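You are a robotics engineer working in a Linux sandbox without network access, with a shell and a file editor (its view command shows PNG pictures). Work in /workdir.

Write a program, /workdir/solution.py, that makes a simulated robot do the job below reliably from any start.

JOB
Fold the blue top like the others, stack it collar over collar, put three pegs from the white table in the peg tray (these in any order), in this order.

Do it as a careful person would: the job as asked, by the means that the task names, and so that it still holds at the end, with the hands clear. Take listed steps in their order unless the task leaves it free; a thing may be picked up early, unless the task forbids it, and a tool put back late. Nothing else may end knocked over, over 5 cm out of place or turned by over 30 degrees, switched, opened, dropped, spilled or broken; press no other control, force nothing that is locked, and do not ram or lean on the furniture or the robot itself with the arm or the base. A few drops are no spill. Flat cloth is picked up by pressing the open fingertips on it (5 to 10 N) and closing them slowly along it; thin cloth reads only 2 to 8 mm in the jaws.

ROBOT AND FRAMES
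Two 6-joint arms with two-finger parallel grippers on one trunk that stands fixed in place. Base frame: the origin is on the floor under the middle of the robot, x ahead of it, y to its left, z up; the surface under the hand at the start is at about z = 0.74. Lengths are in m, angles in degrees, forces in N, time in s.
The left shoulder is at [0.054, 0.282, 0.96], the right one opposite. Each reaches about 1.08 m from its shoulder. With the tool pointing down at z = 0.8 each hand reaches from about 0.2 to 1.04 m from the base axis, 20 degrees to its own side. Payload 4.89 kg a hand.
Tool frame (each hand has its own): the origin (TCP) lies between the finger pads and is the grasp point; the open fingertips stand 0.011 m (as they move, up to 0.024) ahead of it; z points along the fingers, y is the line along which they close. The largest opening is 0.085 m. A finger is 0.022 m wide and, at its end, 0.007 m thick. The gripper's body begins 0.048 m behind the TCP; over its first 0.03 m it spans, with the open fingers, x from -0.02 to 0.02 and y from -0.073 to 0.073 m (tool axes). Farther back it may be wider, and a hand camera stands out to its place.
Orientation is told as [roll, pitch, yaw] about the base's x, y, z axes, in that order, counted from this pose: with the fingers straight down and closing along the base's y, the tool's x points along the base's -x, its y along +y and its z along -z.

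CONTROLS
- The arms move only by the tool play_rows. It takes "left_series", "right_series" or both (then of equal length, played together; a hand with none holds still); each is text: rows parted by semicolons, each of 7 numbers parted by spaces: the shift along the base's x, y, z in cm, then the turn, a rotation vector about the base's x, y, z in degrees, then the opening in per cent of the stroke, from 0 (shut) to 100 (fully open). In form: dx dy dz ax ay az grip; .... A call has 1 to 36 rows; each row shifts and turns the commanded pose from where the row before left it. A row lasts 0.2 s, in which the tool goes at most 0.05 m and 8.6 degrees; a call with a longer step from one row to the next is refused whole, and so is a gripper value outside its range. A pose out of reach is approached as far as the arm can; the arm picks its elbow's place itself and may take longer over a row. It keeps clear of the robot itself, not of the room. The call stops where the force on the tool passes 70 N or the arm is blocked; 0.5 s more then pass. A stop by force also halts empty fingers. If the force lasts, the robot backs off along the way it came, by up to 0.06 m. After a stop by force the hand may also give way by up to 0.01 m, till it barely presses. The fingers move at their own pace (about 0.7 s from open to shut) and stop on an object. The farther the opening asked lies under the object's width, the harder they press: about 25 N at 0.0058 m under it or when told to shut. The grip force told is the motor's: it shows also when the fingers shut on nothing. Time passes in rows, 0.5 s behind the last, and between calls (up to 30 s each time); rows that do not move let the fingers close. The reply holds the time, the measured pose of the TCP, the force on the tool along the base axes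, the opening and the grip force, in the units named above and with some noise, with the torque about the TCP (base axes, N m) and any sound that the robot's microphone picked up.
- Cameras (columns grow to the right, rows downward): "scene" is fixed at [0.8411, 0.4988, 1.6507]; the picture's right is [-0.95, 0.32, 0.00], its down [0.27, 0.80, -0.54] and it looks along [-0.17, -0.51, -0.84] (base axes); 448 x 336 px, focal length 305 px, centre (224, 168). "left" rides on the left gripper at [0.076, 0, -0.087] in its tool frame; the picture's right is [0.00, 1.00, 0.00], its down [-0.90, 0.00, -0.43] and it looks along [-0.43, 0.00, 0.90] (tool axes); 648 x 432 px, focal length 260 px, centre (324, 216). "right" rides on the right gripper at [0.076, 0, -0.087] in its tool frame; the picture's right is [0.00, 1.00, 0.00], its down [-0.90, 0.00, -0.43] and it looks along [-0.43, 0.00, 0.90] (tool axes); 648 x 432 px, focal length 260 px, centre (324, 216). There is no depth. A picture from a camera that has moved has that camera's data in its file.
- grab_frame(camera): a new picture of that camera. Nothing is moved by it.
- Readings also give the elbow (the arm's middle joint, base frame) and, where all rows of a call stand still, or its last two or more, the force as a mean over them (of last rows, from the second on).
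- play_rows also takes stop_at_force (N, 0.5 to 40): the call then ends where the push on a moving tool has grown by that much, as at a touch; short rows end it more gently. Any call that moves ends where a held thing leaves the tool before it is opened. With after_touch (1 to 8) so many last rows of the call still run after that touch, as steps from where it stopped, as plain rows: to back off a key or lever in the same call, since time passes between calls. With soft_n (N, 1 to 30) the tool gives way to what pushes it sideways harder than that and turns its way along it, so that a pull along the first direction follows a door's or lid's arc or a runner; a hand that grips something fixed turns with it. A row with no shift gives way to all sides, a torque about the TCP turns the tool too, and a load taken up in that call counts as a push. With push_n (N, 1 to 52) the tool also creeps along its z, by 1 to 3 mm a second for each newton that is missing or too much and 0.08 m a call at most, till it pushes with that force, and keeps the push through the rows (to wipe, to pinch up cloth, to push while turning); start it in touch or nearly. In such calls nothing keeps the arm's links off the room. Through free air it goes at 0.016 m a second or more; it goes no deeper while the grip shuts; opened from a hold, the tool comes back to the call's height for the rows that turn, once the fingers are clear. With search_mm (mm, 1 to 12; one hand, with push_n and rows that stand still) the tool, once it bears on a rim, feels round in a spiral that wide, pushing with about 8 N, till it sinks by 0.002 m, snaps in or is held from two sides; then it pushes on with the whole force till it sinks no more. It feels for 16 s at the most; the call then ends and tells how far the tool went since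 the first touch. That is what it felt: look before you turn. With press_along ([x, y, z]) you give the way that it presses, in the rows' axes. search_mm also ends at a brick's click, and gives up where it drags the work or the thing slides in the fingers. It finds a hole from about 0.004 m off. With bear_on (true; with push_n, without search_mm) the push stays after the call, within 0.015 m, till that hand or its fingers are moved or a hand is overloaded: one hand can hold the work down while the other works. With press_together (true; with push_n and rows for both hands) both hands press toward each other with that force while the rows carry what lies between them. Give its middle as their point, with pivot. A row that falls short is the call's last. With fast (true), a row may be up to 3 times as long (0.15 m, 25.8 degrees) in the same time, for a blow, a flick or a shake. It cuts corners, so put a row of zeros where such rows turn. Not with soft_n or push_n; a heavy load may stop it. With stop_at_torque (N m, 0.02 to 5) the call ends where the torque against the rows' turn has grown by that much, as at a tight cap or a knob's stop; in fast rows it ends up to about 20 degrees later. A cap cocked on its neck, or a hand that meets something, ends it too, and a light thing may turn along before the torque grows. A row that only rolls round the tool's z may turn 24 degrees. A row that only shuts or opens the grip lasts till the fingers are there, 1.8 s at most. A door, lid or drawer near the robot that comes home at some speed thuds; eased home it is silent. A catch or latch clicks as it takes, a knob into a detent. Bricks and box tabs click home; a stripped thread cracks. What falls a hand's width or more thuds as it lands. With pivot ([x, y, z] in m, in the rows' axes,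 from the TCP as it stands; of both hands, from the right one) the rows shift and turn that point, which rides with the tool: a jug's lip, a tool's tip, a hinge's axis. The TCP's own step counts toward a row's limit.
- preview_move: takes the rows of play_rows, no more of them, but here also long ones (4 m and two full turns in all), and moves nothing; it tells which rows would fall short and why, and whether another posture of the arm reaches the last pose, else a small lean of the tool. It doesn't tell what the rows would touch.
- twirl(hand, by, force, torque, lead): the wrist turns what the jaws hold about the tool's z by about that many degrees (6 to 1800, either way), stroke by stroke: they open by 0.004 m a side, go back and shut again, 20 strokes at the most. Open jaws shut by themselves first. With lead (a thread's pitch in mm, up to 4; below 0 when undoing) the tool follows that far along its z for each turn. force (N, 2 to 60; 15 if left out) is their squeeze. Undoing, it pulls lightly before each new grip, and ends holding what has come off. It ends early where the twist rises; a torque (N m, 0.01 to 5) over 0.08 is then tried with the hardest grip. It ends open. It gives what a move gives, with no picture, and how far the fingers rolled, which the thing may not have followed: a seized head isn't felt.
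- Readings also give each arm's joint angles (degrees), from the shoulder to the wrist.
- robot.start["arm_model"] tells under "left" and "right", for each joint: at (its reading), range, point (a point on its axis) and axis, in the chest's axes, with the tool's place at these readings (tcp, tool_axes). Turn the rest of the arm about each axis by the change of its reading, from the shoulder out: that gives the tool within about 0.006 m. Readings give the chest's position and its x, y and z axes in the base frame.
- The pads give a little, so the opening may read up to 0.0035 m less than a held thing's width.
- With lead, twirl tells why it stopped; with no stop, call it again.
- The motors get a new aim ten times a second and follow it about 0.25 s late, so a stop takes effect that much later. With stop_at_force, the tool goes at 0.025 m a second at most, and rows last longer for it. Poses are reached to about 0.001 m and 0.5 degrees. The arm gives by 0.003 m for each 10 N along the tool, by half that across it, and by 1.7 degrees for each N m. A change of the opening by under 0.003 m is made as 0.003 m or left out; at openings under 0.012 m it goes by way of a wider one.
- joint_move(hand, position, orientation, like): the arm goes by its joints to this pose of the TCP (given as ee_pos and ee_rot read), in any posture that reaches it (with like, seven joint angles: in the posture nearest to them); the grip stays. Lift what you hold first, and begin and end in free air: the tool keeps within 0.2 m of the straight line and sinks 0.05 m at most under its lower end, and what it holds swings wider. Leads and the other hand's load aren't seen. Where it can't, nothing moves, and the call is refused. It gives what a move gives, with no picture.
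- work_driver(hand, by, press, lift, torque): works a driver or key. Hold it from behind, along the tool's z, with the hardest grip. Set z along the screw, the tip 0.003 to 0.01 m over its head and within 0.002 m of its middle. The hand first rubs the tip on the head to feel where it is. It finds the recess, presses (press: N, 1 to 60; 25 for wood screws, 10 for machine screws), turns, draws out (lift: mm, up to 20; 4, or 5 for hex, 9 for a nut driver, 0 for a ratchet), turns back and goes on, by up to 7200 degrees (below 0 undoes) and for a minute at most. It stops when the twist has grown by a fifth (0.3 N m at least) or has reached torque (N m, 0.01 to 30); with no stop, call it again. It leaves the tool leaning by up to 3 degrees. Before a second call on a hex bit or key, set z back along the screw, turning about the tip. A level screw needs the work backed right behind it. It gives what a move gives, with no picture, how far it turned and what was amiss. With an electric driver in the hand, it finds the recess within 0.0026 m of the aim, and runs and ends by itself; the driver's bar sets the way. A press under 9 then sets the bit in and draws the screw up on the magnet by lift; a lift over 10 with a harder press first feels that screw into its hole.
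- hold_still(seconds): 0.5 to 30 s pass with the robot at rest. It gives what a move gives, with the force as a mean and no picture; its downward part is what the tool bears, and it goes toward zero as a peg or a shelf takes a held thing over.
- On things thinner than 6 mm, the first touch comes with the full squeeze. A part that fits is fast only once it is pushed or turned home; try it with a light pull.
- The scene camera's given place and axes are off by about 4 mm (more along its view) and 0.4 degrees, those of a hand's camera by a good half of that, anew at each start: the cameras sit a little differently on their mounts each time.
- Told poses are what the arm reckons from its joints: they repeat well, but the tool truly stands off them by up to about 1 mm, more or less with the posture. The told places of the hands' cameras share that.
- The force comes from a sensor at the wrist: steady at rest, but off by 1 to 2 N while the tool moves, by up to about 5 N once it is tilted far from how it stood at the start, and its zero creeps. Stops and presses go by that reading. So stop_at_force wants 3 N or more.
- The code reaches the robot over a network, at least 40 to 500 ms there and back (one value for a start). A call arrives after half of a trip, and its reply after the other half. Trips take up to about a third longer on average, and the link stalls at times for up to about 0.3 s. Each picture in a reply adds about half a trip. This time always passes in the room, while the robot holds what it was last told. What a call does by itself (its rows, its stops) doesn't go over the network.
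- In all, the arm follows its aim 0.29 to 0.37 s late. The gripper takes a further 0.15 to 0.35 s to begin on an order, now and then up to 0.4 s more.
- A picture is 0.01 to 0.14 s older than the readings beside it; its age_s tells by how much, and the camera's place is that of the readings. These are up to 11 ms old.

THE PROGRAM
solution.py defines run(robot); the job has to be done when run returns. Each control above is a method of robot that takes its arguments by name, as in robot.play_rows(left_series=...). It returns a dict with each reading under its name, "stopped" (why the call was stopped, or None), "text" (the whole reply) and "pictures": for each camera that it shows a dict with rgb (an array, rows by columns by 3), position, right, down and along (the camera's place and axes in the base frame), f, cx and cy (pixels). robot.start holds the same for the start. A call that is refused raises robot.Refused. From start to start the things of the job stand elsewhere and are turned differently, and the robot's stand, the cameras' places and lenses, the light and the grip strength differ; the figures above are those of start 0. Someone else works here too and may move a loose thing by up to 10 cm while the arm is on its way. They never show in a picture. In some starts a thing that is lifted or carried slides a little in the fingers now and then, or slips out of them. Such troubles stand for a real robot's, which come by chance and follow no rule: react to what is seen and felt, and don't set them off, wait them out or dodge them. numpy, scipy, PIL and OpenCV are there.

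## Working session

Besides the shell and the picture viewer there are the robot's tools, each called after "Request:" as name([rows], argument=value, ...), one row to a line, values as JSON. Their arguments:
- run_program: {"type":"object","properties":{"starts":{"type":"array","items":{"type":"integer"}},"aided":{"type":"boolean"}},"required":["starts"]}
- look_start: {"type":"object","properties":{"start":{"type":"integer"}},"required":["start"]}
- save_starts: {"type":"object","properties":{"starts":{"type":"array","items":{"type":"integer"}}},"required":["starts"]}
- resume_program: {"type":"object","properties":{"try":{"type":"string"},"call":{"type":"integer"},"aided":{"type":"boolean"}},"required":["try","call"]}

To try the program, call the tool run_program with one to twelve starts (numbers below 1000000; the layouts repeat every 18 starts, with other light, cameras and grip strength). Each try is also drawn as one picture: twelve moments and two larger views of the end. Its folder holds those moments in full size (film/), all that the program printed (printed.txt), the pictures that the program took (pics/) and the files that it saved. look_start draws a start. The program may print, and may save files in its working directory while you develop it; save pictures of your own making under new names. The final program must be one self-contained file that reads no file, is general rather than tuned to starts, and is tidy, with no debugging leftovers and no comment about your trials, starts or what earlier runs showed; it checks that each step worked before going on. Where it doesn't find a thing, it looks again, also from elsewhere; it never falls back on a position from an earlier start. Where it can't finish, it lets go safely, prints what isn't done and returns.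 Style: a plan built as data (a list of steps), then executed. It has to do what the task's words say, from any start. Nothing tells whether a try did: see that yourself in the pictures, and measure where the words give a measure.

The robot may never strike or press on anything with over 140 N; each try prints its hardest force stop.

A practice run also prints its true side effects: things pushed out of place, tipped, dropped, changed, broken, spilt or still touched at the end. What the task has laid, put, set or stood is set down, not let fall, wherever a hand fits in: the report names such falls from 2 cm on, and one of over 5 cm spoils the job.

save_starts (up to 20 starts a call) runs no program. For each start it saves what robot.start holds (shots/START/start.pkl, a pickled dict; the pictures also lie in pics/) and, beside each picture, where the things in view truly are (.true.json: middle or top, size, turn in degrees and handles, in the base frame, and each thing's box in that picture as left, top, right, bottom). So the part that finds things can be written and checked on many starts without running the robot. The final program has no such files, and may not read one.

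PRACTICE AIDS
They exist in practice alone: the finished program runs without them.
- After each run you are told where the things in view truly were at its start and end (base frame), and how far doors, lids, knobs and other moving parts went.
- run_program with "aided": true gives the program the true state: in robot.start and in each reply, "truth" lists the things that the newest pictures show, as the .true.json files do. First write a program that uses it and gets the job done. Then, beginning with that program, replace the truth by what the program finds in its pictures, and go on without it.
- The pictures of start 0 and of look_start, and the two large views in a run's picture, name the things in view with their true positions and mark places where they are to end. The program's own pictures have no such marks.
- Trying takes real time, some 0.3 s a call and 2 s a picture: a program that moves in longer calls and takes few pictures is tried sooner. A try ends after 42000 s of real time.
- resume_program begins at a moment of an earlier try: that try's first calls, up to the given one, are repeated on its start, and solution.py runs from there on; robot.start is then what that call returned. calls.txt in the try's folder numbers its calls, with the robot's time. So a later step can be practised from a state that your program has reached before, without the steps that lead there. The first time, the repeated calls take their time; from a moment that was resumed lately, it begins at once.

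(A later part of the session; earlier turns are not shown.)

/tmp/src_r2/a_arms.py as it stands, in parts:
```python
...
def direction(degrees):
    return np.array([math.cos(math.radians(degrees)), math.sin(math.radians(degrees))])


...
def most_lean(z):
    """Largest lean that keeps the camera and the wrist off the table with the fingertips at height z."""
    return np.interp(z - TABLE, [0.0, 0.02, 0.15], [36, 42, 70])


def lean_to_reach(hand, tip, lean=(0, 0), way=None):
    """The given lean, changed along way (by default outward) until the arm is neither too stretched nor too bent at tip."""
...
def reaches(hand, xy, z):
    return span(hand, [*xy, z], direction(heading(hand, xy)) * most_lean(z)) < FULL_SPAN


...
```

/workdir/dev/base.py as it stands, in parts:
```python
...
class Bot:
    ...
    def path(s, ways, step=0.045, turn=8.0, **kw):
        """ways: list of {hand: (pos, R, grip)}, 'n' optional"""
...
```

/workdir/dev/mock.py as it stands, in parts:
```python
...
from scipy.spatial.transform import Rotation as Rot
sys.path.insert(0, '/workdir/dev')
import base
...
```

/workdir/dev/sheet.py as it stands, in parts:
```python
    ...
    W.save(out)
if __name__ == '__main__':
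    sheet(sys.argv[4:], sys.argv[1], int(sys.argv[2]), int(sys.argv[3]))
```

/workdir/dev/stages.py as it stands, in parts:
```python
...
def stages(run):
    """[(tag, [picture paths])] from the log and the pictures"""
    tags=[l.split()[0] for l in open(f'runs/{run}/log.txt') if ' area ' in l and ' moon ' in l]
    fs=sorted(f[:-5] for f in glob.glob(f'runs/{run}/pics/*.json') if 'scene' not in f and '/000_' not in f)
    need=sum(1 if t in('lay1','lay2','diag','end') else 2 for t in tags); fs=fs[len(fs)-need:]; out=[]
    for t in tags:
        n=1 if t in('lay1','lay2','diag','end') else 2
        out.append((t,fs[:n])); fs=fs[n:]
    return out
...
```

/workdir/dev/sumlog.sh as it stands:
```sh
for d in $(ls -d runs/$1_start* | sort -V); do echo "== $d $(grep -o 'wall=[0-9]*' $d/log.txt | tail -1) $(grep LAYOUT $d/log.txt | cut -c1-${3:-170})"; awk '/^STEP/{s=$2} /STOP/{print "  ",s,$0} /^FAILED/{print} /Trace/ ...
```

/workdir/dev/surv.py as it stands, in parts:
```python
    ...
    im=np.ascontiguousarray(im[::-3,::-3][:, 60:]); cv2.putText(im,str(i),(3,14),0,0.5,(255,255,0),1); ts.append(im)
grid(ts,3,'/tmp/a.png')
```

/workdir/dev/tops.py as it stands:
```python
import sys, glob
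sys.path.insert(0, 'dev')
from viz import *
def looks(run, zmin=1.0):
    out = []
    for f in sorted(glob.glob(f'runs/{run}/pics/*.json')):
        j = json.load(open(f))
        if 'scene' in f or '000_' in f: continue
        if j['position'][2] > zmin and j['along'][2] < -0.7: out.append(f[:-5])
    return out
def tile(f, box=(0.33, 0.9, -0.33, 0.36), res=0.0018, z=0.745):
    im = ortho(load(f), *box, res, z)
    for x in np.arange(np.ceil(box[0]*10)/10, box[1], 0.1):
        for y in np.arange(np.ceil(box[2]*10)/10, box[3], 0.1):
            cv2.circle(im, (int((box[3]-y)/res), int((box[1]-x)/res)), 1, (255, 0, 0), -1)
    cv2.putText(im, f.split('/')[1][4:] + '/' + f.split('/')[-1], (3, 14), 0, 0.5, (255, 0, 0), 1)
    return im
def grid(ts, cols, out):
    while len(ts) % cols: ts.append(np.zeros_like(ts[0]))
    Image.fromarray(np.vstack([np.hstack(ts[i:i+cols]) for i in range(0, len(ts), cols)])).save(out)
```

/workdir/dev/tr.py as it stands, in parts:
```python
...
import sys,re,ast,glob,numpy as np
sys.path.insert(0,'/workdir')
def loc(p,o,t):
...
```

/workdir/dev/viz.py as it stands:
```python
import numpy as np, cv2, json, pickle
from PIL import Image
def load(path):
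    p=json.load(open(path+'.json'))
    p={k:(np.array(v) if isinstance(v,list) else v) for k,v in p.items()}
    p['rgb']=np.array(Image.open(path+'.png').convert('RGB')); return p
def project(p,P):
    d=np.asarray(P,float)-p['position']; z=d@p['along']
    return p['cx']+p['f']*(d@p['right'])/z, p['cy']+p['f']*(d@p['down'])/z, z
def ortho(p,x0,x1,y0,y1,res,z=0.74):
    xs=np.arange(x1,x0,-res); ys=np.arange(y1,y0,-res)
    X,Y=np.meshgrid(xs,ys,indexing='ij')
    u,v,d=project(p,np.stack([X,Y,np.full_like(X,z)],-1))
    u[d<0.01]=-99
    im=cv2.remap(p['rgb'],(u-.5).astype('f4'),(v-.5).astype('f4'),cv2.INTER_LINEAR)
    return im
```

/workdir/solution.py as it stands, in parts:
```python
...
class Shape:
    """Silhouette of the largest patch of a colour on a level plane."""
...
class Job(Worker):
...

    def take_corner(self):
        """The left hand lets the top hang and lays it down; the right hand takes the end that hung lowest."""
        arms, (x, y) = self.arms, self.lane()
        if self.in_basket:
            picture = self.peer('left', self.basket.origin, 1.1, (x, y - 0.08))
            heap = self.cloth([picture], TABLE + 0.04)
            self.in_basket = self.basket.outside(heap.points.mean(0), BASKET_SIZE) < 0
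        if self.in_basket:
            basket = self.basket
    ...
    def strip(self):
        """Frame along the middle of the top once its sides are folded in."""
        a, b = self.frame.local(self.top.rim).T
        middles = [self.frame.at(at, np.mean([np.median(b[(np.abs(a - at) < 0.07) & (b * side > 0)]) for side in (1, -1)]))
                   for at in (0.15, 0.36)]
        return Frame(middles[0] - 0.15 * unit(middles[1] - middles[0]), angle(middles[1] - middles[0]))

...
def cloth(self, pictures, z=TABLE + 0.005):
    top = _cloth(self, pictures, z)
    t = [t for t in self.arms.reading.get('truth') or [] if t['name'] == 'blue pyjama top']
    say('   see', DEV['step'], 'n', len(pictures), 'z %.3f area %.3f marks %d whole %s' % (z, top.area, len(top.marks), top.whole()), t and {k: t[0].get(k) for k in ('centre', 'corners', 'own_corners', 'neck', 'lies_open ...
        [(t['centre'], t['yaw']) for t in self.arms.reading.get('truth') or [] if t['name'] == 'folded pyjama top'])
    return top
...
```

```bash
cd /workdir; ls runs/016_start36; sh dev/sumlog.sh 016 240 90; cat > dev/st.py <<'EOF'
"""st.py run starts steps cols res [size] [n]: top views of what the program saw -> /tmp/a.png"""
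import sys,re,pickle,glob; sys.path.insert(0,'/workdir/dev'); sys.path.insert(0,'/workdir')
from tops import *
import solution as S
def mypics(run):
    out=[]
    with open(f'runs/{run}/mypics.pkl','rb') as f:
        while True:
            try: out.append(pickle.load(f))
            except EOFError: return out
def full(p): return dict(p,rgb=cv2.imdecode(np.frombuffer(p['jpg'],'u1'),1))
def sees(run):
    """[(step, z, [pictures], line)]"""
    P=mypics(run); out=[]; n=0
    for l in open(f'runs/{run}/log.txt'):
        if l.startswith('   pic '): n+=1
        if l.startswith('   see '):
            w=l.split(); k=int(w[3]); out.append((w[1],float(w[5]),P[n-k:n],l.strip()))
    return out
def view(Ps,z,size=(0.62,0.66),res=0.0024,tag='',centre=None,marks=()):
    Ps=[full(p) for p in Ps]
    if centre is None:
        s=S.Shape(Ps,S.blue,z); centre=(s.points.min(0)+s.points.max(0))/2 if s.area else np.array([.6,0])
    box=(centre[0]-size[0]/2,centre[0]-size[0]/2+size[0]-1e-6,centre[1]-size[1]/2,centre[1]-size[1]/2+size[1]-1e-6)
    T=[ortho(p,*box,res,z).astype('f4') for p in Ps]
    T=[t*200/np.percentile(p['rgb'].reshape(-1,3),75,axis=0) for t,p in zip(T,Ps)]
    if len(T)==2: w=T[0].shape[1]//2; im=np.hstack([T[0][:,:w],T[1][:,w:]])
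    else: im=T[0]
    im=np.ascontiguousarray(np.clip(im,0,255).astype('u1'))
    px=lambda x,y:(int((box[3]-y)/res), int((box[1]-x)/res))
    for x in np.arange(np.ceil(box[0]*10)/10, box[1], 0.1):
        for y in np.arange(np.ceil(box[2]*10)/10, box[3], 0.1):
            cv2.circle(im, px(x,y), 1, (255, 0, 0), -1)
    for i,m in enumerate(marks): cv2.circle(im, px(*m[:2]), 3, [(255,255,0),(255,255,0),(255,0,255),(255,0,255),(0,255,0)][i], 1)
    cv2.putText(im,tag,(3,12),0,0.42,(255,0,0),1); return im
def truth_marks(l):
    import ast
    if '{' not in l: return ()
    T=ast.literal_eval(l[l.index('{'):l.index('}')+1]); return T['own_corners']+[T['neck']]
if __name__=='__main__':
    run,starts,steps,cols,res=sys.argv[1],sys.argv[2].split(','),sys.argv[3].split(','),int(sys.argv[4]),float(sys.argv[5]); size=tuple(map(float,sys.argv[6].split(','))) if len(sys.argv)>6 else (0.62,0.66); ts=[]
    if starts==['all']: starts=sorted((d.split('start')[1] for d in glob.glob(f'runs/{run}_start*')),key=lambda s:int(s)%18)
    for s in starts:
        L=[x for x in sees(f'{run}_start{s}') if any(x[0].startswith(t) for t in steps) and not (x[0]=='take_corner' and x[1]>0.77)]
        n=int(sys.argv[7]) if len(sys.argv)>7 else 99; L=L[:n] if n>0 else L[n:]
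        row=[view(p,z,size,res,f'{s}/L{int(s)%18} {t}',marks=truth_marks(l)) for t,z,p,l in L]
        if len(steps)>1 and row:
            while len(row)%cols: row.append(np.zeros_like(row[0]))
        ts+=row
    h,w=ts[0].shape[:2]; grid([cv2.resize(t,(w,h)) for t in ts],cols,'/tmp/a.png')
EOF
grep -h "DONE fold_in_half\|DONE pull\|note edges\|DONE lay_by_hem" runs/016_start{36,20,21,40,41,26,27,29,31,50}/log.txt | cut -c1-150
```

```text
calls.txt
film
film.png
log.txt
mypics.pkl
pics
printed.txt
solution.py
== runs/016_start20 wall=6611 LAYOUT 2 [0.096, 0.096, 0.145, 0.05, 0.045, 0, 0.9, 0.022, 0] edge [0.198, 1.086] pile ([0
FAILED tug no tug needed
== runs/016_start21 wall=7301 LAYOUT 3 [0.096, 0.093, 0.16, 0.09, 0.085, -0.01, 0.92, 0.022, 0] edge [0.254, 0.942] pile
== runs/016_start26 wall=6508 LAYOUT 8 [0.096, 0.096, 0.175, 0.07, 0.045, 0, 0.9, 0.022, 0] edge [0.302, 0.996] pile ([0
FAILED tug no tug needed
== runs/016_start27 wall=7123 LAYOUT 9 [0.093, 0.096, 0.145, 0.09, 0.052, 0, 0.92, 0.022, 0] edge [0.346, 1.04] pile ([0
FAILED take_corner the left hand lost its hold
FAILED tug no tug needed
== runs/016_start29 wall=7421 LAYOUT 11 [0.096, 0.093, 0.16, 0.11, 0.085, -0.01, 0.9, 0.022, 0] edge [0.598, 0.79] pile 
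FAILED take_corner the left hand lost its hold
== runs/016_start31 wall=7288 LAYOUT 13 [0.096, 0.096, 0.16, 0.05, 0.085, 0, 0.94, 0.022, 0] edge [0.352, 1.144] pile ([
== runs/016_start36 wall=7246 LAYOUT 0 [0.096, 0.096, 0.16, 0.07, 0.052, 0, 0.92, 0.022, 0] edge [0.6, 0.69] pile ([0.87
== runs/016_start40 wall=7408 LAYOUT 4 [0.096, 0.096, 0.145, 0.11, 0.052, 0, 0.94, 0.022, 0] edge [0.3, 1.146] pile ([0.
FAILED park_pegs the fingers missed the peg
== runs/016_start41 wall=7145 LAYOUT 5 [0.093, 0.093, 0.145, 0.09, 0.045, -0.01, 0.94, 0.022, 0.02] edge [0.548, 0.838] 
 tug mv t=267.5 | r [1.027, -0.241, 0.806, 73, 11, 28.0] w0.0450 STOP the right hand fell short
== runs/016_start42 wall=4469 LAYOUT 6 [0.093, 0.093, 0.16, 0.05, 0.052, -0.01, 0.92, 0.022, 0.02] edge [0.202, 1.092] p
 lay_by_hem mv t=180.6 | l [0.379, 0.61, 1.248, -60, 0, 0.0] w0.0023 | r [0.308, 0.322, 1.243, 30, 7, 13.0] w0.0032 STOP the left hand fell short
FAILED lay_by_hem the left hand fell short
== runs/016_start46 wall=4168 LAYOUT 10 [0.096, 0.096, 0.175, 0.11, 0.045, 0, 0.92, 0.022, 0] edge [0.25, 1.088] pile ([
 lay_by_hem mv t=147.3 | l [0.389, 0.612, 1.237, -60, 0, -0.0] w0.0023 | r [0.308, 0.328, 1.241, 30, 7, 14.0] w0.0035 STOP the left hand fell short
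FAILED lay_by_hem the left hand fell short
== runs/016_start50 wall=7001 LAYOUT 14 [0.096, 0.096, 0.16, 0.07, 0.052, 0, 0.92, 0.022, 0] edge [0.65, 0.838] pile ([0
 tug mv t=261.0 | r [1.051, -0.18, 0.809, 68, 17, 38.0] w0.0443 STOP the right hand fell short
 tug mv t=263.9 | r [1.048, -0.181, 0.806, 68, 16, 38.0] w0.0443 STOP the right hand fell short
FAILED tug no tug needed
DONE lay_by_hem  ([0.626, -0.0], -2.3) None
DONE fold_in_half the folded top measures 0.234 by 0.286 m ([1.014, -0.037], -0.8) [0.234, 0.286]
DONE pull_onto_pile the folded top measures 0.224 by 0.341 m ([0.918, -0.425], 12.5) [0.224, 0.341]
   note edges [0.081, 0.041, 0.053, 0.018, 0.116, 0.035, -0.108, -0.164]
   note edges [0.035, -0.034, 0.058, 0.063, 0.016, 0.061, -0.058, -0.018]
   note edges [0.035, -0.034, 0.058, 0.063, 0.016, 0.061, -0.058, -0.018]
   note edges [0.081, 0.001, 0.039, -0.007, 0.119, 0.007, -0.03, -0.084]
DONE lay_by_hem  ([0.324, 0.461], -16.6) None
DONE fold_in_half  ([0.726, 0.353], -12.5) [0.249, 0.222]
DONE pull_onto_pile  ([0.551, 0.032], -7.8) [0.229, 0.217]
   note edges [-0.005, 0.01, 0.014, -0.025, 0.012, 0.007, -0.01, 0.007]
   note edges [-0.005, 0.008, 0.01, -0.025, 0.012, 0.001, -0.01, 0.007]
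   note edges [-0.005, 0.008, 0.01, -0.025, 0.012, 0.001, -0.01, 0.007]
DONE lay_by_hem  ([0.303, 0.182], -0.5) None
DONE fold_in_half  ([0.675, 0.173], 2.1) [0.236, 0.219]
DONE pull_onto_pile  ([0.562, -0.213], 9.5) [0.227, 0.215]
   note edges [0.01, -0.005, 0.015, 0.0, 0.01, 0.012, -0.018, -0.003]
   note edges [0.014, -0.001, 0.008, 0.0, 0.01, 0.016, -0.018, -0.002]
   note edges [0.014, -0.001, 0.008, 0.0, 0.01, 0.016, -0.018, -0.002]
   note edges [0.014, 0.002, 0.007, -0.002, 0.008, 0.004, -0.018, -0.002]
DONE lay_by_hem  ([0.316, 0.44], -10.9) None
DONE fold_in_half  ([0.688, 0.38], -9.2) [0.226, 0.209]
DONE pull_onto_pile the folded top measures 0.223 by 0.239 m ([0.639, 0.049], 3.2) [0.223, 0.239]
   note edges [0.007, -0.006, 0.005, 0.011, 0.006, 0.012, -0.011, -0.038]
   note edges [0.005, -0.006, 0.003, 0.011, 0.006, 0.014, -0.011, -0.032]
   note edges [0.005, -0.006, 0.003, 0.011, 0.006, 0.014, -0.011, -0.032]
   note edges [0.007, -0.005, 0.0, 0.01, 0.005, 0.004, -0.011, -0.034]
DONE lay_by_hem  ([0.558, 0.101], -0.5) None
DONE fold_in_half  ([0.941, 0.1], 3.0) [0.22, 0.219]
DONE pull_onto_pile the folded top measures 0.215 by 0.231 m ([0.948, -0.179], 9.5) [0.215, 0.231]
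   note edges [0.022, -0.004, 0.011, 0.008, -0.004, 0.017, -0.016, -0.014]
   note edges [-0.006, -0.006, 0.025, 0.013, 0.001, 0.005, -0.012, -0.01]
   note edges [-0.006, -0.006, 0.025, 0.013, 0.001, 0.005, -0.012, -0.01]
   note edges [0.004, -0.006, 0.013, 0.013, -0.003, 0.009, -0.012, -0.01]
DONE lay_by_hem  ([0.311, 0.254], -5.4) None
DONE fold_in_half  ([0.697, 0.225], -0.0) [0.227, 0.222]
DONE pull_onto_pile  ([0.619, -0.139], -2.0) [0.222, 0.211]
   note edges [0.014, 0.005, -0.002, -0.007, 0.006, 0.008, -0.007, 0.008]
   note edges [-0.014, 0.001, 0.01, 0.003, 0.01, -0.004, -0.005, 0.009]
   note edges [-0.014, 0.001, 0.01, 0.003, 0.01, -0.004, -0.005, 0.009]
DONE lay_by_hem  ([0.378, 0.366], -21.8) None
DONE fold_in_half  ([0.732, 0.235], -19.2) [0.231, 0.202]
DONE pull_onto_pile  ([0.573, -0.082], 0.0) [0.222, 0.225]
   note edges [0.012, 0.001, 0.007, 0.002, 0.006, 0.017, -0.004, -0.033]
   note edges [0.011, 0.001, 0.001, 0.001, 0.006, 0.003, -0.004, -0.024]
   note edges [0.011, 0.001, 0.001, 0.001, 0.006, 0.003, -0.004, -0.024]
DONE lay_by_hem  ([0.608, 0.142], -10.5) None
DONE fold_in_half  ([0.966, 0.071], -6.5) [0.243, 0.218]
DONE pull_onto_pile  ([0.86, -0.284], 20.8) [0.221, 0.211]
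   note edges [0.011, -0.041, 0.055, 0.037, 0.0, 0.048, -0.011, -0.003]
   note edges [0.031, -0.031, 0.023, 0.035, -0.0, 0.03, -0.009, -0.003]
   note edges [0.031, -0.031, 0.023, 0.035, -0.0, 0.03, -0.009, -0.003]
   note edges [0.033, -0.005, 0.021, 0.009, 0.004, 0.032, -0.007, -0.011]
DONE lay_by_hem  ([0.369, 0.43], -15.3) None
DONE fold_in_half  ([0.739, 0.324], -16.7) [0.25, 0.225]
DONE pull_onto_pile the folded top measures 0.217 by 0.243 m ([0.71, 0.024], 4.4) [0.217, 0.243]
   note edges [0.066, -0.006, 0.023, 0.005, 0.059, 0.015, -0.016, -0.035]
   note edges [0.002, -0.018, 0.062, 0.012, -0.003, 0.077, -0.012, -0.024]
   note edges [0.002, -0.018, 0.062, 0.012, -0.003, 0.077, -0.012, -0.024]
   note edges [0.007, -0.009, 0.032, 0.031, 0.004, 0.011, -0.012, -0.001]
DONE lay_by_hem  ([0.612, 0.066], -1.9) None
DONE fold_in_half the folded top measures 0.237 by 0.232 m ([0.988, 0.067], 4.7) [0.237, 0.232]
DONE pull_onto_pile the folded top measures 0.221 by 0.240 m ([0.966, -0.262], 12.5) [0.221, 0.24]
   note edges [0.003, -0.016, 0.003, 0.02, -0.02, -0.009, -0.007, 0.005]
   note edges [0.005, -0.014, -0.005, -0.002, -0.02, -0.005, -0.005, 0.002]
   note edges [0.005, -0.014, -0.005, -0.002, -0.02, -0.005, -0.005, 0.002]
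```

```bash
cd /workdir; python3 dev/st.py 016 all fold_sleeves 5 0.002 0.56,0.42 -1; cp /tmp/a.png /tmp/b.png; python3 dev/st.py 016 all fold_in_half 5 0.0012 0.34,0.34 -1; cp /tmp/a.png /tmp/c.png;  python3 dev/st.py 016 all pull_onto 5 0.0012 0.34,0.34 -1; python3 -c "
from PIL import Image; import numpy as np
a,b=Image.open('/tmp/c.png'),Image.open('/tmp/a.png'); Image.fromarray(np.vstack([np.array(a),np.array(b)])).save('/tmp/c.png')"
```

```text
(no output)
```

View /tmp/b.png

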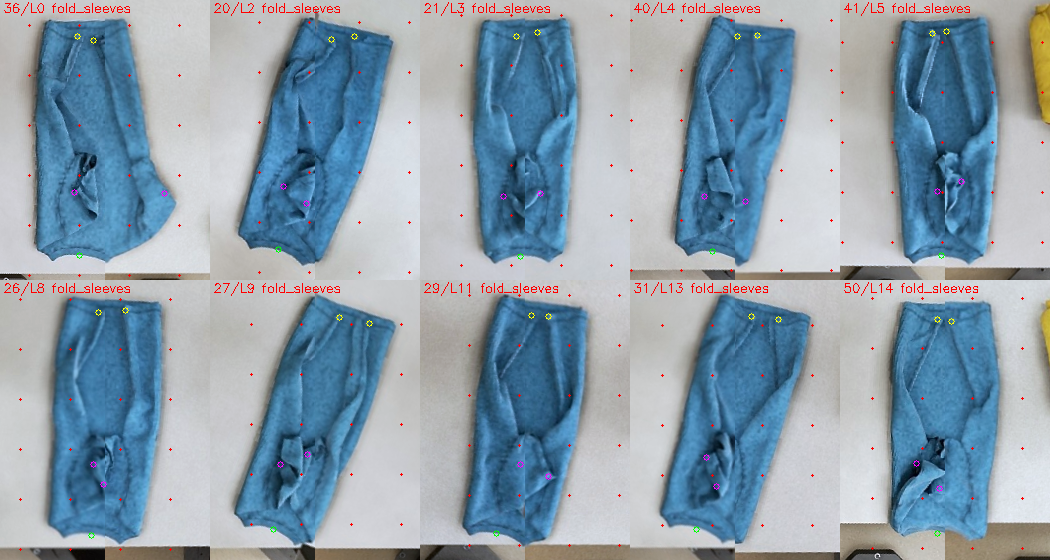

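View /tmp/c.png

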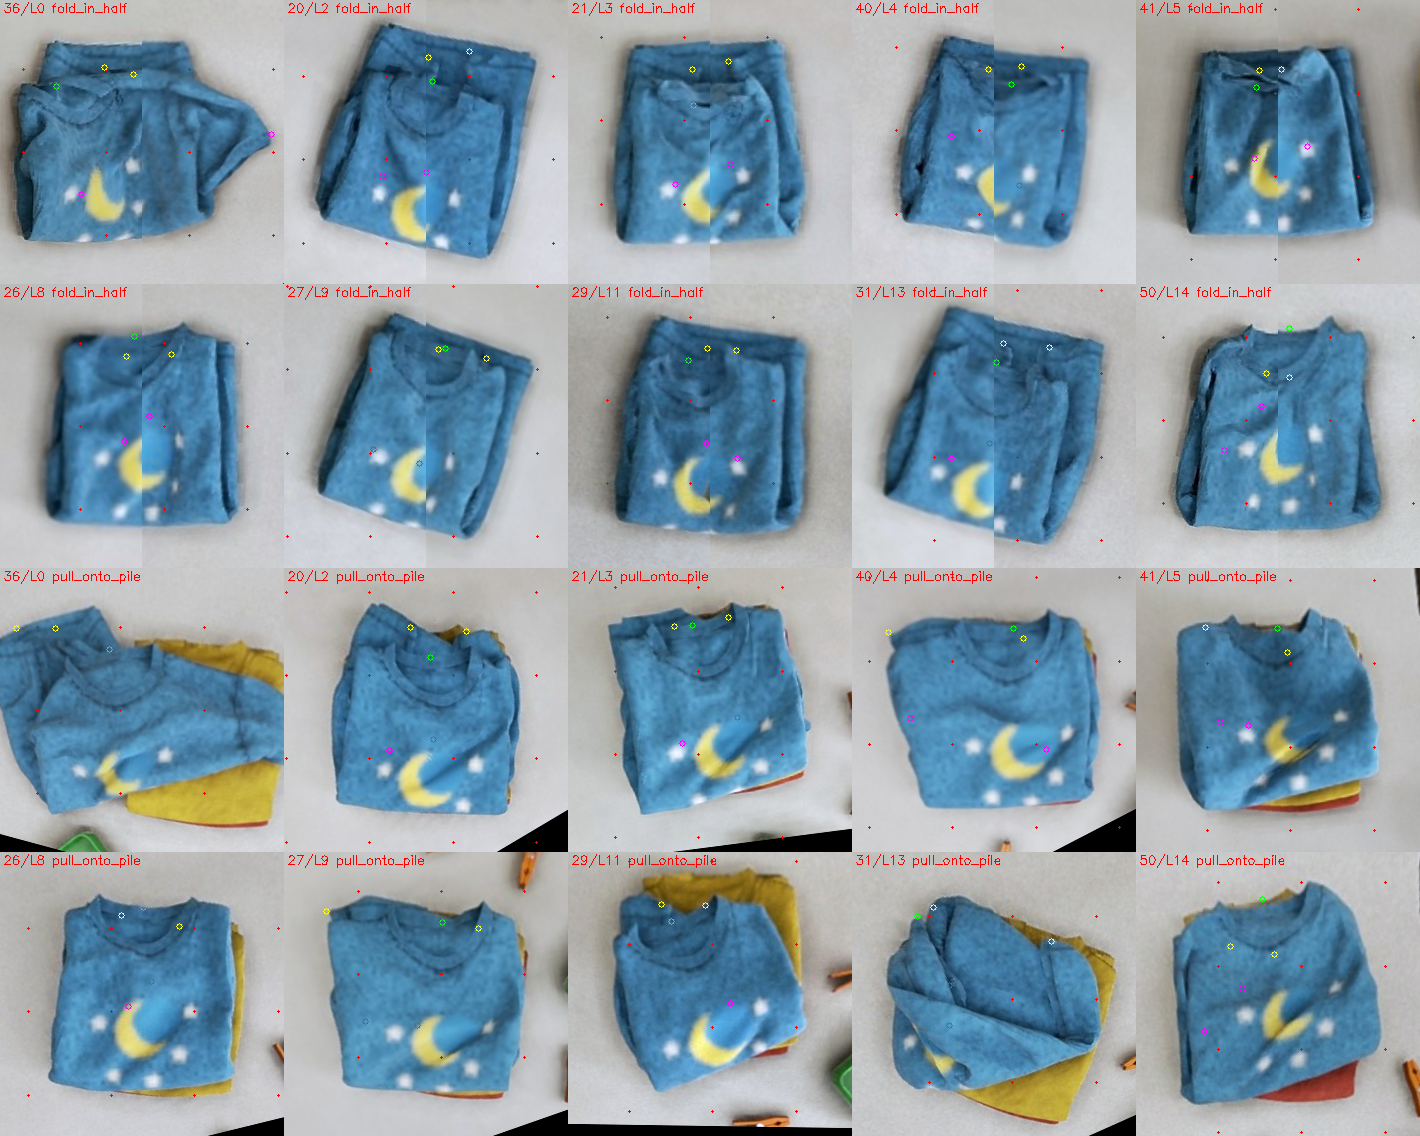

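```bash
cd /workdir; sed -n '/STEP fold_sleeves/,/DONE fold_sleeves/p' runs/016_start36/log.txt | cut -c1-210; echo; for s in 27 29; do sed -n '/STEP take_corner/,/FAILED take_corner/p' runs/016_start$s/log.txt | head -12 | grep -v pic| cut -c1-200; done; echo; sed -n '/STEP tug/,/DONE tug/p' runs/016_start50/log.txt | head -12| cut -c1-200; tail -22 runs/016_start50/calls.txt | cut -c1-260; python3 dev/tr.py 016 fold_in_half,pull_onto_pile | cut -c1-120
```

```text
STEP fold_sleeves
   mv t=232.5 wall=5037 | l [0.793, 0.173, 0.754, -2.0, 0.0, -0.0] F[0.1, 0.3, -1.0] w0.0043 | r [0.776, -0.165, 0.754, 5.0, 0.0, 0.0] F[0.4, -0.5, -0.3] w0.0065 
   mv t=234.7 wall=5199 | r [0.78, -0.048, 0.764, 5.0, 0.0, 0.0] F[-0.7, 0.0, -0.7] w0.0065 | l [0.793, 0.173, 0.754, -2.0, -1.0, -26.0] F[-0.4, 0.1, -0.1] w0.0043 
   mv t=240.2 wall=5469 | r [0.765, -0.426, 0.95, 5.0, 0.0, 0.0] F[-0.2, 0.0, -0.1] w0.0163 
   mv t=243.1 wall=5561 | l [0.787, 0.013, 0.765, -2.0, 0.0, 0.0] F[0.0, -0.3, 0.3] w0.0043 
   mv t=248.8 wall=5695 | l [0.874, 0.18, 1.13, -92.0, 12.0, -2.0] F[-0.1, -0.4, 0.2] w0.0852 | r [0.858, -0.2, 1.13, 88.0, 8.0, 1.0] F[-0.7, 0.4, -1.3] w0.0847 
   pic 27 left fold_sleeves
   pic 28 right fold_sleeves
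   see fold_sleeves n 2 z 0.745 area 0.103 marks 0 whole True {'centre': [0.859, -0.028, 0.748], 'corners': [[1.113, -0.093, 0.744], [1.107, 0.071, 0.744], [0.653, 0.088, 0.751], [0.684, -0.158, 0.747]], 'own_c
DONE fold_sleeves the folded sides make it 0.256 m wide ([0.626, -0.0], -2.3) None

STEP take_corner
   mv t=102.9 wall=541 | l [0.71, 0.721, 1.1, 36.0, 0.0, 0.0] F[-0.1, -0.2, -0.6] w0.0848 | r [0.546, -0.3, 1.08, 45.0, 0.0, 0.0] F[0.1, 0.3, 0.4] w0.0852 
   see take_corner n 1 z 0.780 area 0.035 marks 300 whole True {'centre': [0.712, 0.728, 0.77], 'corners': [[0.762, 0.641, 0.755], [0.795, 0.836, 0.772], [0.664, 0.827, 0.755], [0.622, 0.621, 0.749]],
   mv t=108.3 wall=561 | l [0.71, 0.722, 0.86, 0.0, 0.0, 0.0] F[-0.1, -0.7, 0.1] w0.0605 | r [0.536, -0.068, 1.02, 90.0, 0.0, 0.0] F[0.3, -0.1, 0.5] w0.0852 
   mv t=118.3 wall=858 | l [0.536, 0.492, 0.836, 0.0, 0.0, 0.0] F[0.0, -0.4, -0.3] w0.0000 | r [0.536, 0.232, 1.05, 90.0, 0.0, 0.0] F[-0.3, 0.0, 0.5] w0.0852 
FAILED take_corner the left hand lost its hold
STEP take_corner
   mv t=125.4 wall=880 | l [0.71, 0.722, 1.1, 36.0, 0.0, 0.0] F[-0.6, -1.1, -0.6] w0.0852 | r [0.536, -0.3, 1.08, 45.0, 0.0, 0.0] F[-0.3, 0.3, -0.1] w0.0852 
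   see take_corner n 1 z 0.780 area 0.034 marks 232 whole True {'centre': [0.712, 0.726, 0.77], 'corners': [[0.818, 0.723, 0.76], [0.779, 0.841, 0.76], [0.596, 0.755, 0.753], [0.631, 0.619, 0.75]], 'o
   mv t=129.8 wall=898 | l [0.711, 0.722, 0.86, -0.0, 0.0, 0.0] F[-0.2, -0.1, 0.0] w0.0605 | r [0.536, -0.068, 1.02, 90.0, 0.0, 0.0] F[0.2, 0.0, 0.9] w0.0852 
STEP take_corner
   mv t=125.5 wall=673 | l [0.811, 0.535, 1.1, 19.0, 0.0, 0.0] F[0.4, -0.2, -0.7] w0.0853 | r [0.7, -0.476, 1.08, 45.0, 0.0, 0.0] F[0.0, 0.1, -0.5] w0.0853 
   see take_corner n 1 z 0.780 area 0.035 marks 326 whole True {'centre': [0.814, 0.539, 0.77], 'corners': [[0.864, 0.451, 0.755], [0.897, 0.646, 0.773], [0.765, 0.638, 0.755], [0.723, 0.432, 0.749]],
   mv t=130.3 wall=690 | l [0.811, 0.535, 0.86, 0.0, 0.0, 0.0] F[-1.4, 0.8, -0.7] w0.0603 | r [0.788, -0.356, 1.02, 90.0, 0.0, 0.0] F[0.0, 0.5, 0.0] w0.0853 
   mv t=141.5 wall=969 | l [0.788, 0.204, 0.836, 0.0, 0.0, 0.0] F[-0.5, 0.4, -0.8] w0.0000 | r [0.788, -0.056, 1.05, 90.0, 0.0, 0.0] F[0.0, 0.2, -0.4] w0.0853 
FAILED take_corner the left hand lost its hold
STEP take_corner
   mv t=148.5 wall=991 | l [0.811, 0.535, 1.1, 19.0, 0.0, 0.0] F[-0.3, -0.1, -0.8] w0.0853 | r [0.7, -0.476, 1.08, 45.0, 0.0, 0.0] F[0.1, 0.6, 0.1] w0.0853 
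   see take_corner n 1 z 0.780 area 0.035 marks 193 whole True {'centre': [0.814, 0.538, 0.769], 'corners': [[0.91, 0.52, 0.767], [0.891, 0.648, 0.773], [0.703, 0.57, 0.752], [0.727, 0.431, 0.751]], '
   mv t=153.0 wall=1007 | l [0.811, 0.535, 0.86, 0.0, 0.0, 0.0] F[-0.4, -0.3, 0.0] w0.0603 | r [0.788, -0.356, 1.02, 90.0, 0.0, 0.0] F[0.3, -0.5, 0.1] w0.0853 

STEP tug
   note edges [0.003, -0.016, 0.003, 0.02, -0.02, -0.009, -0.007, 0.005]
   mv t=258.2 wall=6462 | l [0.7, 0.3, 1.08, -45.0, 0.0, 0.0] F[-0.8, 0.3, -0.1] w0.0853 | r [1.064, -0.186, 0.95, 2.0, 36.0, 4.0] F[-0.8, 0.0, -0.7] w0.0853 
   mv t=261.0 wall=6496 | r [1.051, -0.18, 0.809, 68.0, 17.0, 38.0] F[0.6, -0.7, -0.4] w0.0443 STOP the right hand fell short
   mv t=262.4 wall=6559 | r [1.051, -0.18, 0.854, 68.0, 23.0, 39.0] F[0.7, -1.3, -1.0] w0.0443 
   mv t=263.9 wall=6586 | r [1.048, -0.181, 0.806, 68.0, 16.0, 38.0] F[0.1, -0.3, -0.4] w0.0443 STOP the right hand fell short
   mv t=265.6 wall=6646 | r [1.048, -0.181, 0.855, 68.0, 22.0, 39.0] F[0.4, -0.8, -1.1] w0.0443 
   mv t=269.5 wall=6783 | r [1.023, -0.174, 0.805, 68.0, 15.0, 38.0] F[0.7, -0.3, -1.0] w0.0019 
   mv t=271.5 wall=6868 | r [1.048, -0.17, 0.803, 68.0, 22.0, 39.0] F[-0.2, -0.8, -0.2] w0.0019 
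   mv t=274.2 wall=6977 | r [1.088, -0.164, 0.873, 68.0, 38.0, 41.0] F[-0.2, -0.4, -0.3] w0.0353 
   mv t=277.3 wall=6994 | r [0.848, -0.261, 1.08, 2.0, 0.0, 0.0] F[0.3, 0.7, 0.3] w0.0853 | l [0.7, 0.3, 1.08, -45.0, 0.0, 0.0] F[-0.7, -0.1, 0.5] w0.0853 
   pic 33 right tug
84 234.3 s play_rows
85 234.4 s grab_frame
86 234.5 s grab_frame
87 238.1 s play_rows
88 238.2 s grab_frame
89 241.6 s play_rows
90 246.8 s play_rows
91 250.4 s play_rows
92 252.9 s play_rows
93 255.1 s play_rows
94 255.2 s grab_frame
95 258.2 s play_rows
96 261.0 s play_rows
97 262.4 s play_rows
98 263.9 s play_rows
99 265.6 s play_rows
100 269.5 s play_rows
101 271.5 s play_rows
102 274.2 s play_rows
103 277.3 s play_rows
104 277.3 s grab_frame
105 279.0 s play_rows
== 016_start36 0 [0.096, 0.096, 0.16, 0.07, 0.052, 0, 0.92, 0.022, 0]
  fold_in_half  0.056 ( 475   21 12) ( 467  -13 15) ( 402 -181  1) ( 322   42 27) ( 450   78 25) top 59
  pull_onto_pil 0.056 ( 109  228 18) ( 111  181 26) (   4 -137  2) ( -37  158 28) (  90  116 49) top 70
== 016_start20 2 [0.096, 0.096, 0.145, 0.05, 0.045, 0, 0.9, 0.022, 0]
  fold_in_half  0.051 ( 510   35 10) ( 530   -9 14) ( 377   -1  5) ( 357   48  5) ( 483   23 13) top 44
  pull_onto_pil 0.046 ( 110   15 65) ( 100  -51 51) ( -26   -2 46) ( -35   50 47) (  72   -6 62) top 94
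== 016_start21 3 [0.096, 0.093, 0.16, 0.09, 0.085, -0.01, 0.92, 0.022, 0]
  fold_in_half  0.050 ( 458   12 15) ( 468  -30 16) ( 345  -33  5) ( 320   31  5) ( 414   10 25) top 57
  pull_onto_pil 0.046 (  94   32 55) (  92  -33 56) ( -27  -20 46) ( -45   50 46) (  91   11 57) top 83
== 016_start40 4 [0.096, 0.096, 0.145, 0.11, 0.052, 0, 0.94, 0.022, 0]
  fold_in_half  0.046 ( 459   36  8) ( 469   -1 14) ( 328  -26  6) ( 371   65 22) ( 446    6 37) top 53
  pull_onto_pil 0.051 (  84  148 25) (  83  -13 59) ( -48  -46 46) ( -17  118 39) (  95   -1 59) top 82
== 016_start41 5 [0.093, 0.093, 0.145, 0.09, 0.045, -0.01, 0.94, 0.022, 0.02]
  fold_in_half  0.046 ( 468   22  8) ( 471   -4 12) ( 378  -36 14) ( 363   27  5) ( 448   24 47) top 70
  pull_onto_pil 0.046 ( 100  108 54) (  70   10 61) ( -15   57 48) ( -12   91 48) ( 100   22 45) top 86
== 016_start26 8 [0.096, 0.096, 0.175, 0.07, 0.045, 0, 0.9, 0.022, 0]
  fold_in_half  0.049 ( 471   35  8) ( 478  -18 13) ( 402    0  8) ( 370   27 15) ( 496   28  8) top 42
  pull_onto_pil 0.045 (  99   30 51) (  85  -38 55) (  20   -5 51) (  -9   22 56) ( 108    4 50) top 83
== 016_start27 9 [0.093, 0.096, 0.145, 0.09, 0.052, 0, 0.92, 0.022, 0]
  fold_in_half  0.046 ( 469   28  9) ( 480  -28 15) ( 333   -1  5) ( 328   56 10) ( 473   21 19) top 52
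  pull_onto_pil 0.048 (  90  143 24) (  88  -39 56) ( -34   21 46) ( -36   83 49) (  91    3 63) top 88
== 016_start29 11 [0.096, 0.093, 0.16, 0.11, 0.085, -0.01, 0.9, 0.022, 0]
  fold_in_half  0.051 ( 458   20  9) ( 462  -13 18) ( 346    2 14) ( 335  -38  5) ( 439   40 11) top 40
  pull_onto_pil 0.040 (  67   62 60) (  66    9 57) ( -48   22 54) ( -52  -19 62) (  47   50 59) top 86
== 016_start31 13 [0.096, 0.096, 0.16, 0.05, 0.085, 0, 0.94, 0.022, 0]
  fold_in_half  0.054 ( 481   14 16) ( 490  -39 16) ( 360   -1 12) ( 330   37  5) ( 456   16 15) top 41
  pull_onto_pil 0.044 (  91  122  5) (  96  -24 64) (   9   75 63) ( -36   60 46) (  76  137 38) top 98
== 016_start50 14 [0.096, 0.096, 0.16, 0.07, 0.052, 0, 0.92, 0.022, 0]
  fold_in_half  0.090 ( 444   20 15) ( 439   -9 17) ( 108    4 20) ( 160   52 12) (  54   -3  5) top 39
  fold_in_half  0.051 ( 444   24 10) ( 440   -2  9) ( 404   29  7) ( 349   72 25) ( 499    0  3) top 45
  pull_onto_pil 0.050 (  60   32 50) (  45  -19 53) (   8   23 46) ( -37   74 65) ( 112  -13 43) top 86
```

```bash
cd /workdir; python3 dev/st.py 016 all tug 5 0.0012 0.34,0.34 -1; cp /tmp/a.png /tmp/b.png; python3 dev/st.py 016 36,27,29,20 lay_by_hem,fold_hems 4 0.0022 0.6,0.62; python3 -c "
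from PIL import Image; import numpy as np
a,b=Image.open('/tmp/b.png'),Image.open('/tmp/a.png'); b=np.array(b); h=b.shape[0]//4; b=np.hstack([b[i*h:(i+1)*h,:b.shape[1]//2] for i in (0,1)]); a=np.array(a); b=np.pad(b,((0,0),(0,a.shape[1]-b.shape[1]),(0,0))); Image.fromarray(np.vstack([a,b])).save('/tmp/c.png')"; for s in 36 50 26 31; do grep -h "see pull_onto\|see tug" runs/016_start$s/log.txt | sed 's/.*} //' ; echo; done
```

```text
[([0.879, -0.497, 0.771], -92.0), ([0.877, -0.507, 0.75], -94.0)]
[([0.876, -0.518, 0.771], -84.0), ([0.875, -0.513, 0.75], -92.0)]
[([0.876, -0.518, 0.771], -84.0), ([0.875, -0.513, 0.75], -92.0)]

[([0.987, -0.261, 0.771], -77.0), ([0.968, -0.281, 0.75], -92.0)]
[([0.987, -0.261, 0.771], -77.0), ([0.968, -0.281, 0.75], -92.0)]

[([0.613, -0.156, 0.771], -92.0), ([0.614, -0.146, 0.75], -91.0)]
[([0.613, -0.156, 0.771], -92.0), ([0.614, -0.146, 0.75], -91.0)]

[([0.687, -0.006, 0.771], -106.0), ([0.685, -0.009, 0.75], -109.0)]
[([0.689, -0.007, 0.771], -105.0), ([0.687, -0.01, 0.75], -108.0)]
[([0.689, -0.007, 0.771], -105.0), ([0.687, -0.01, 0.75], -108.0)]
```

View /tmp/c.png

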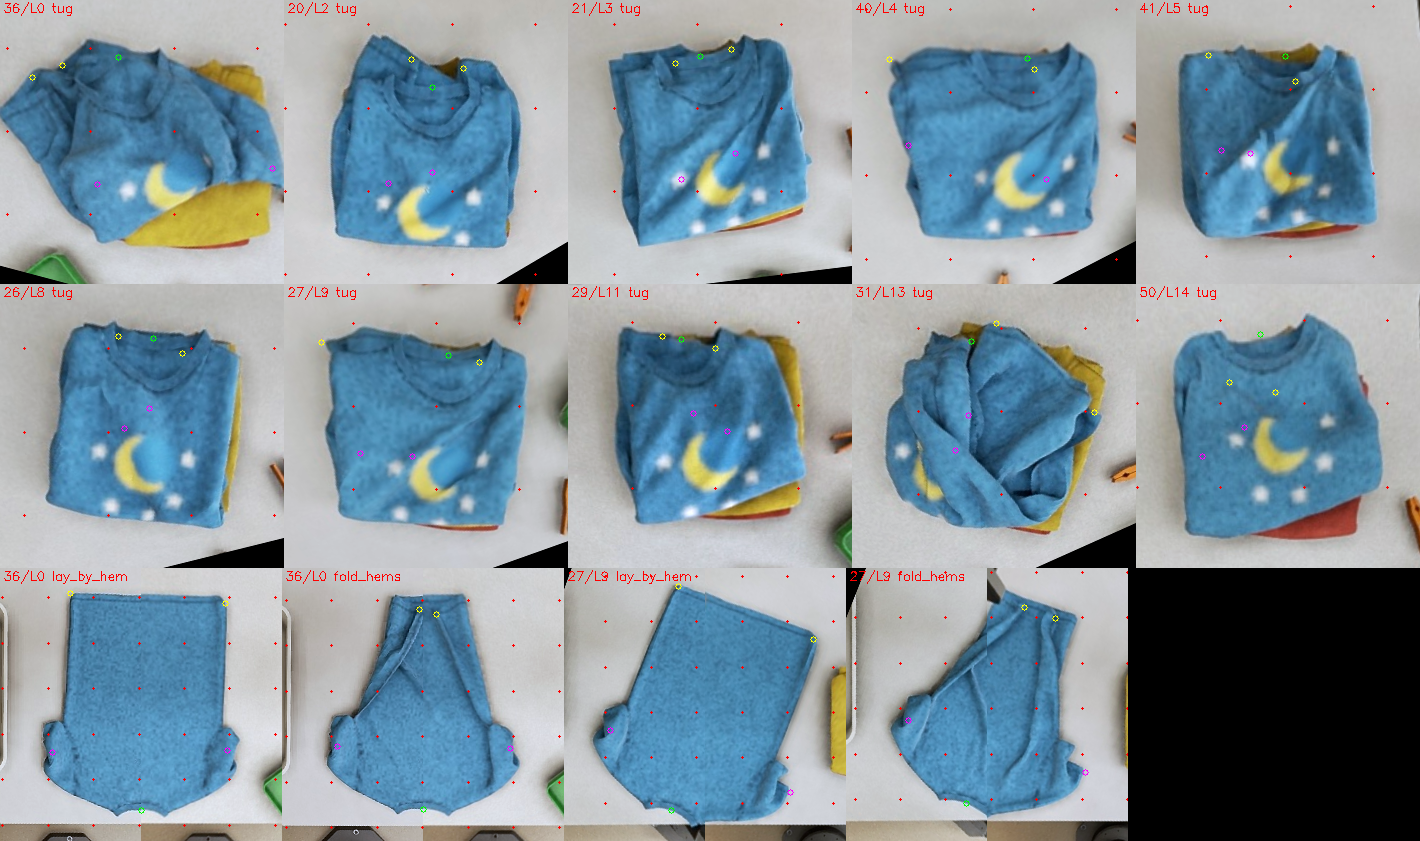

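```bash
cd /workdir; cp -r src /tmp/src_r3; grep -h "note strip" runs/016*/log.txt; python3 - <<'EOF'
exec(open('/workdir/src/a_arms.py').read())
for z in (0.75,0.76,0.78,0.805,0.83,0.86,0.9,0.96,1.0):
    d=max(r for r in np.arange(0.8,1.2,0.002) if reaches('left',np.array([0.06,0.42])+r*direction(-30),z)); print(z,round(d,3),round(float(most_lean(z))),end=' | ')
print()
for r in (0.9,0.94,0.97,1.0,1.02,1.04): print(r,np.linalg.norm(lean_to_reach('left',[*(np.array([0.06,0.42])+r*direction(-30)),0.75])).round(),end=' | ')
EOF
```

```text
   note strip [0.324, 0.463] -16.734 hem 0.487 start 0.062 overhang -0.126
   note strip [0.303, 0.179] -1.186 hem 0.489 start 0.062 overhang -0.049
   note strip [0.311, 0.25] -4.126 hem 0.488 start 0.059 overhang -0.009
   note strip [0.376, 0.361] -19.473 hem 0.483 start 0.058 overhang -0.03
   note strip [0.604, 0.124] -8.416 hem 0.487 start 0.055 overhang -0.006
   note strip [0.368, 0.429] -15.672 hem 0.492 start 0.061 overhang -0.016
   note strip [0.626, -0.063] 7.444 hem 0.488 start 0.071 overhang -0.026
   note strip [0.317, 0.447] -10.855 hem 0.486 start 0.064 overhang -0.017
   note strip [0.558, 0.093] 0.394 hem 0.486 start 0.054 overhang -0.01
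   note strip [0.612, 0.069] -2.135 hem 0.479 start 0.055 overhang 0.038
0.75 1.06 39 | 0.76 1.068 42 | 0.78 1.076 46 | 0.805 1.086 52 | 0.83 1.092 57 | 0.86 1.098 64 | 0.9 1.1 70 | 0.96 1.102 70 | 1.0 1.102 70 | 
0.9 0.0 | 0.94 7.0 | 0.97 14.0 | 1.0 22.0 | 1.02 28.0 | 1.04 35.0 | 
```

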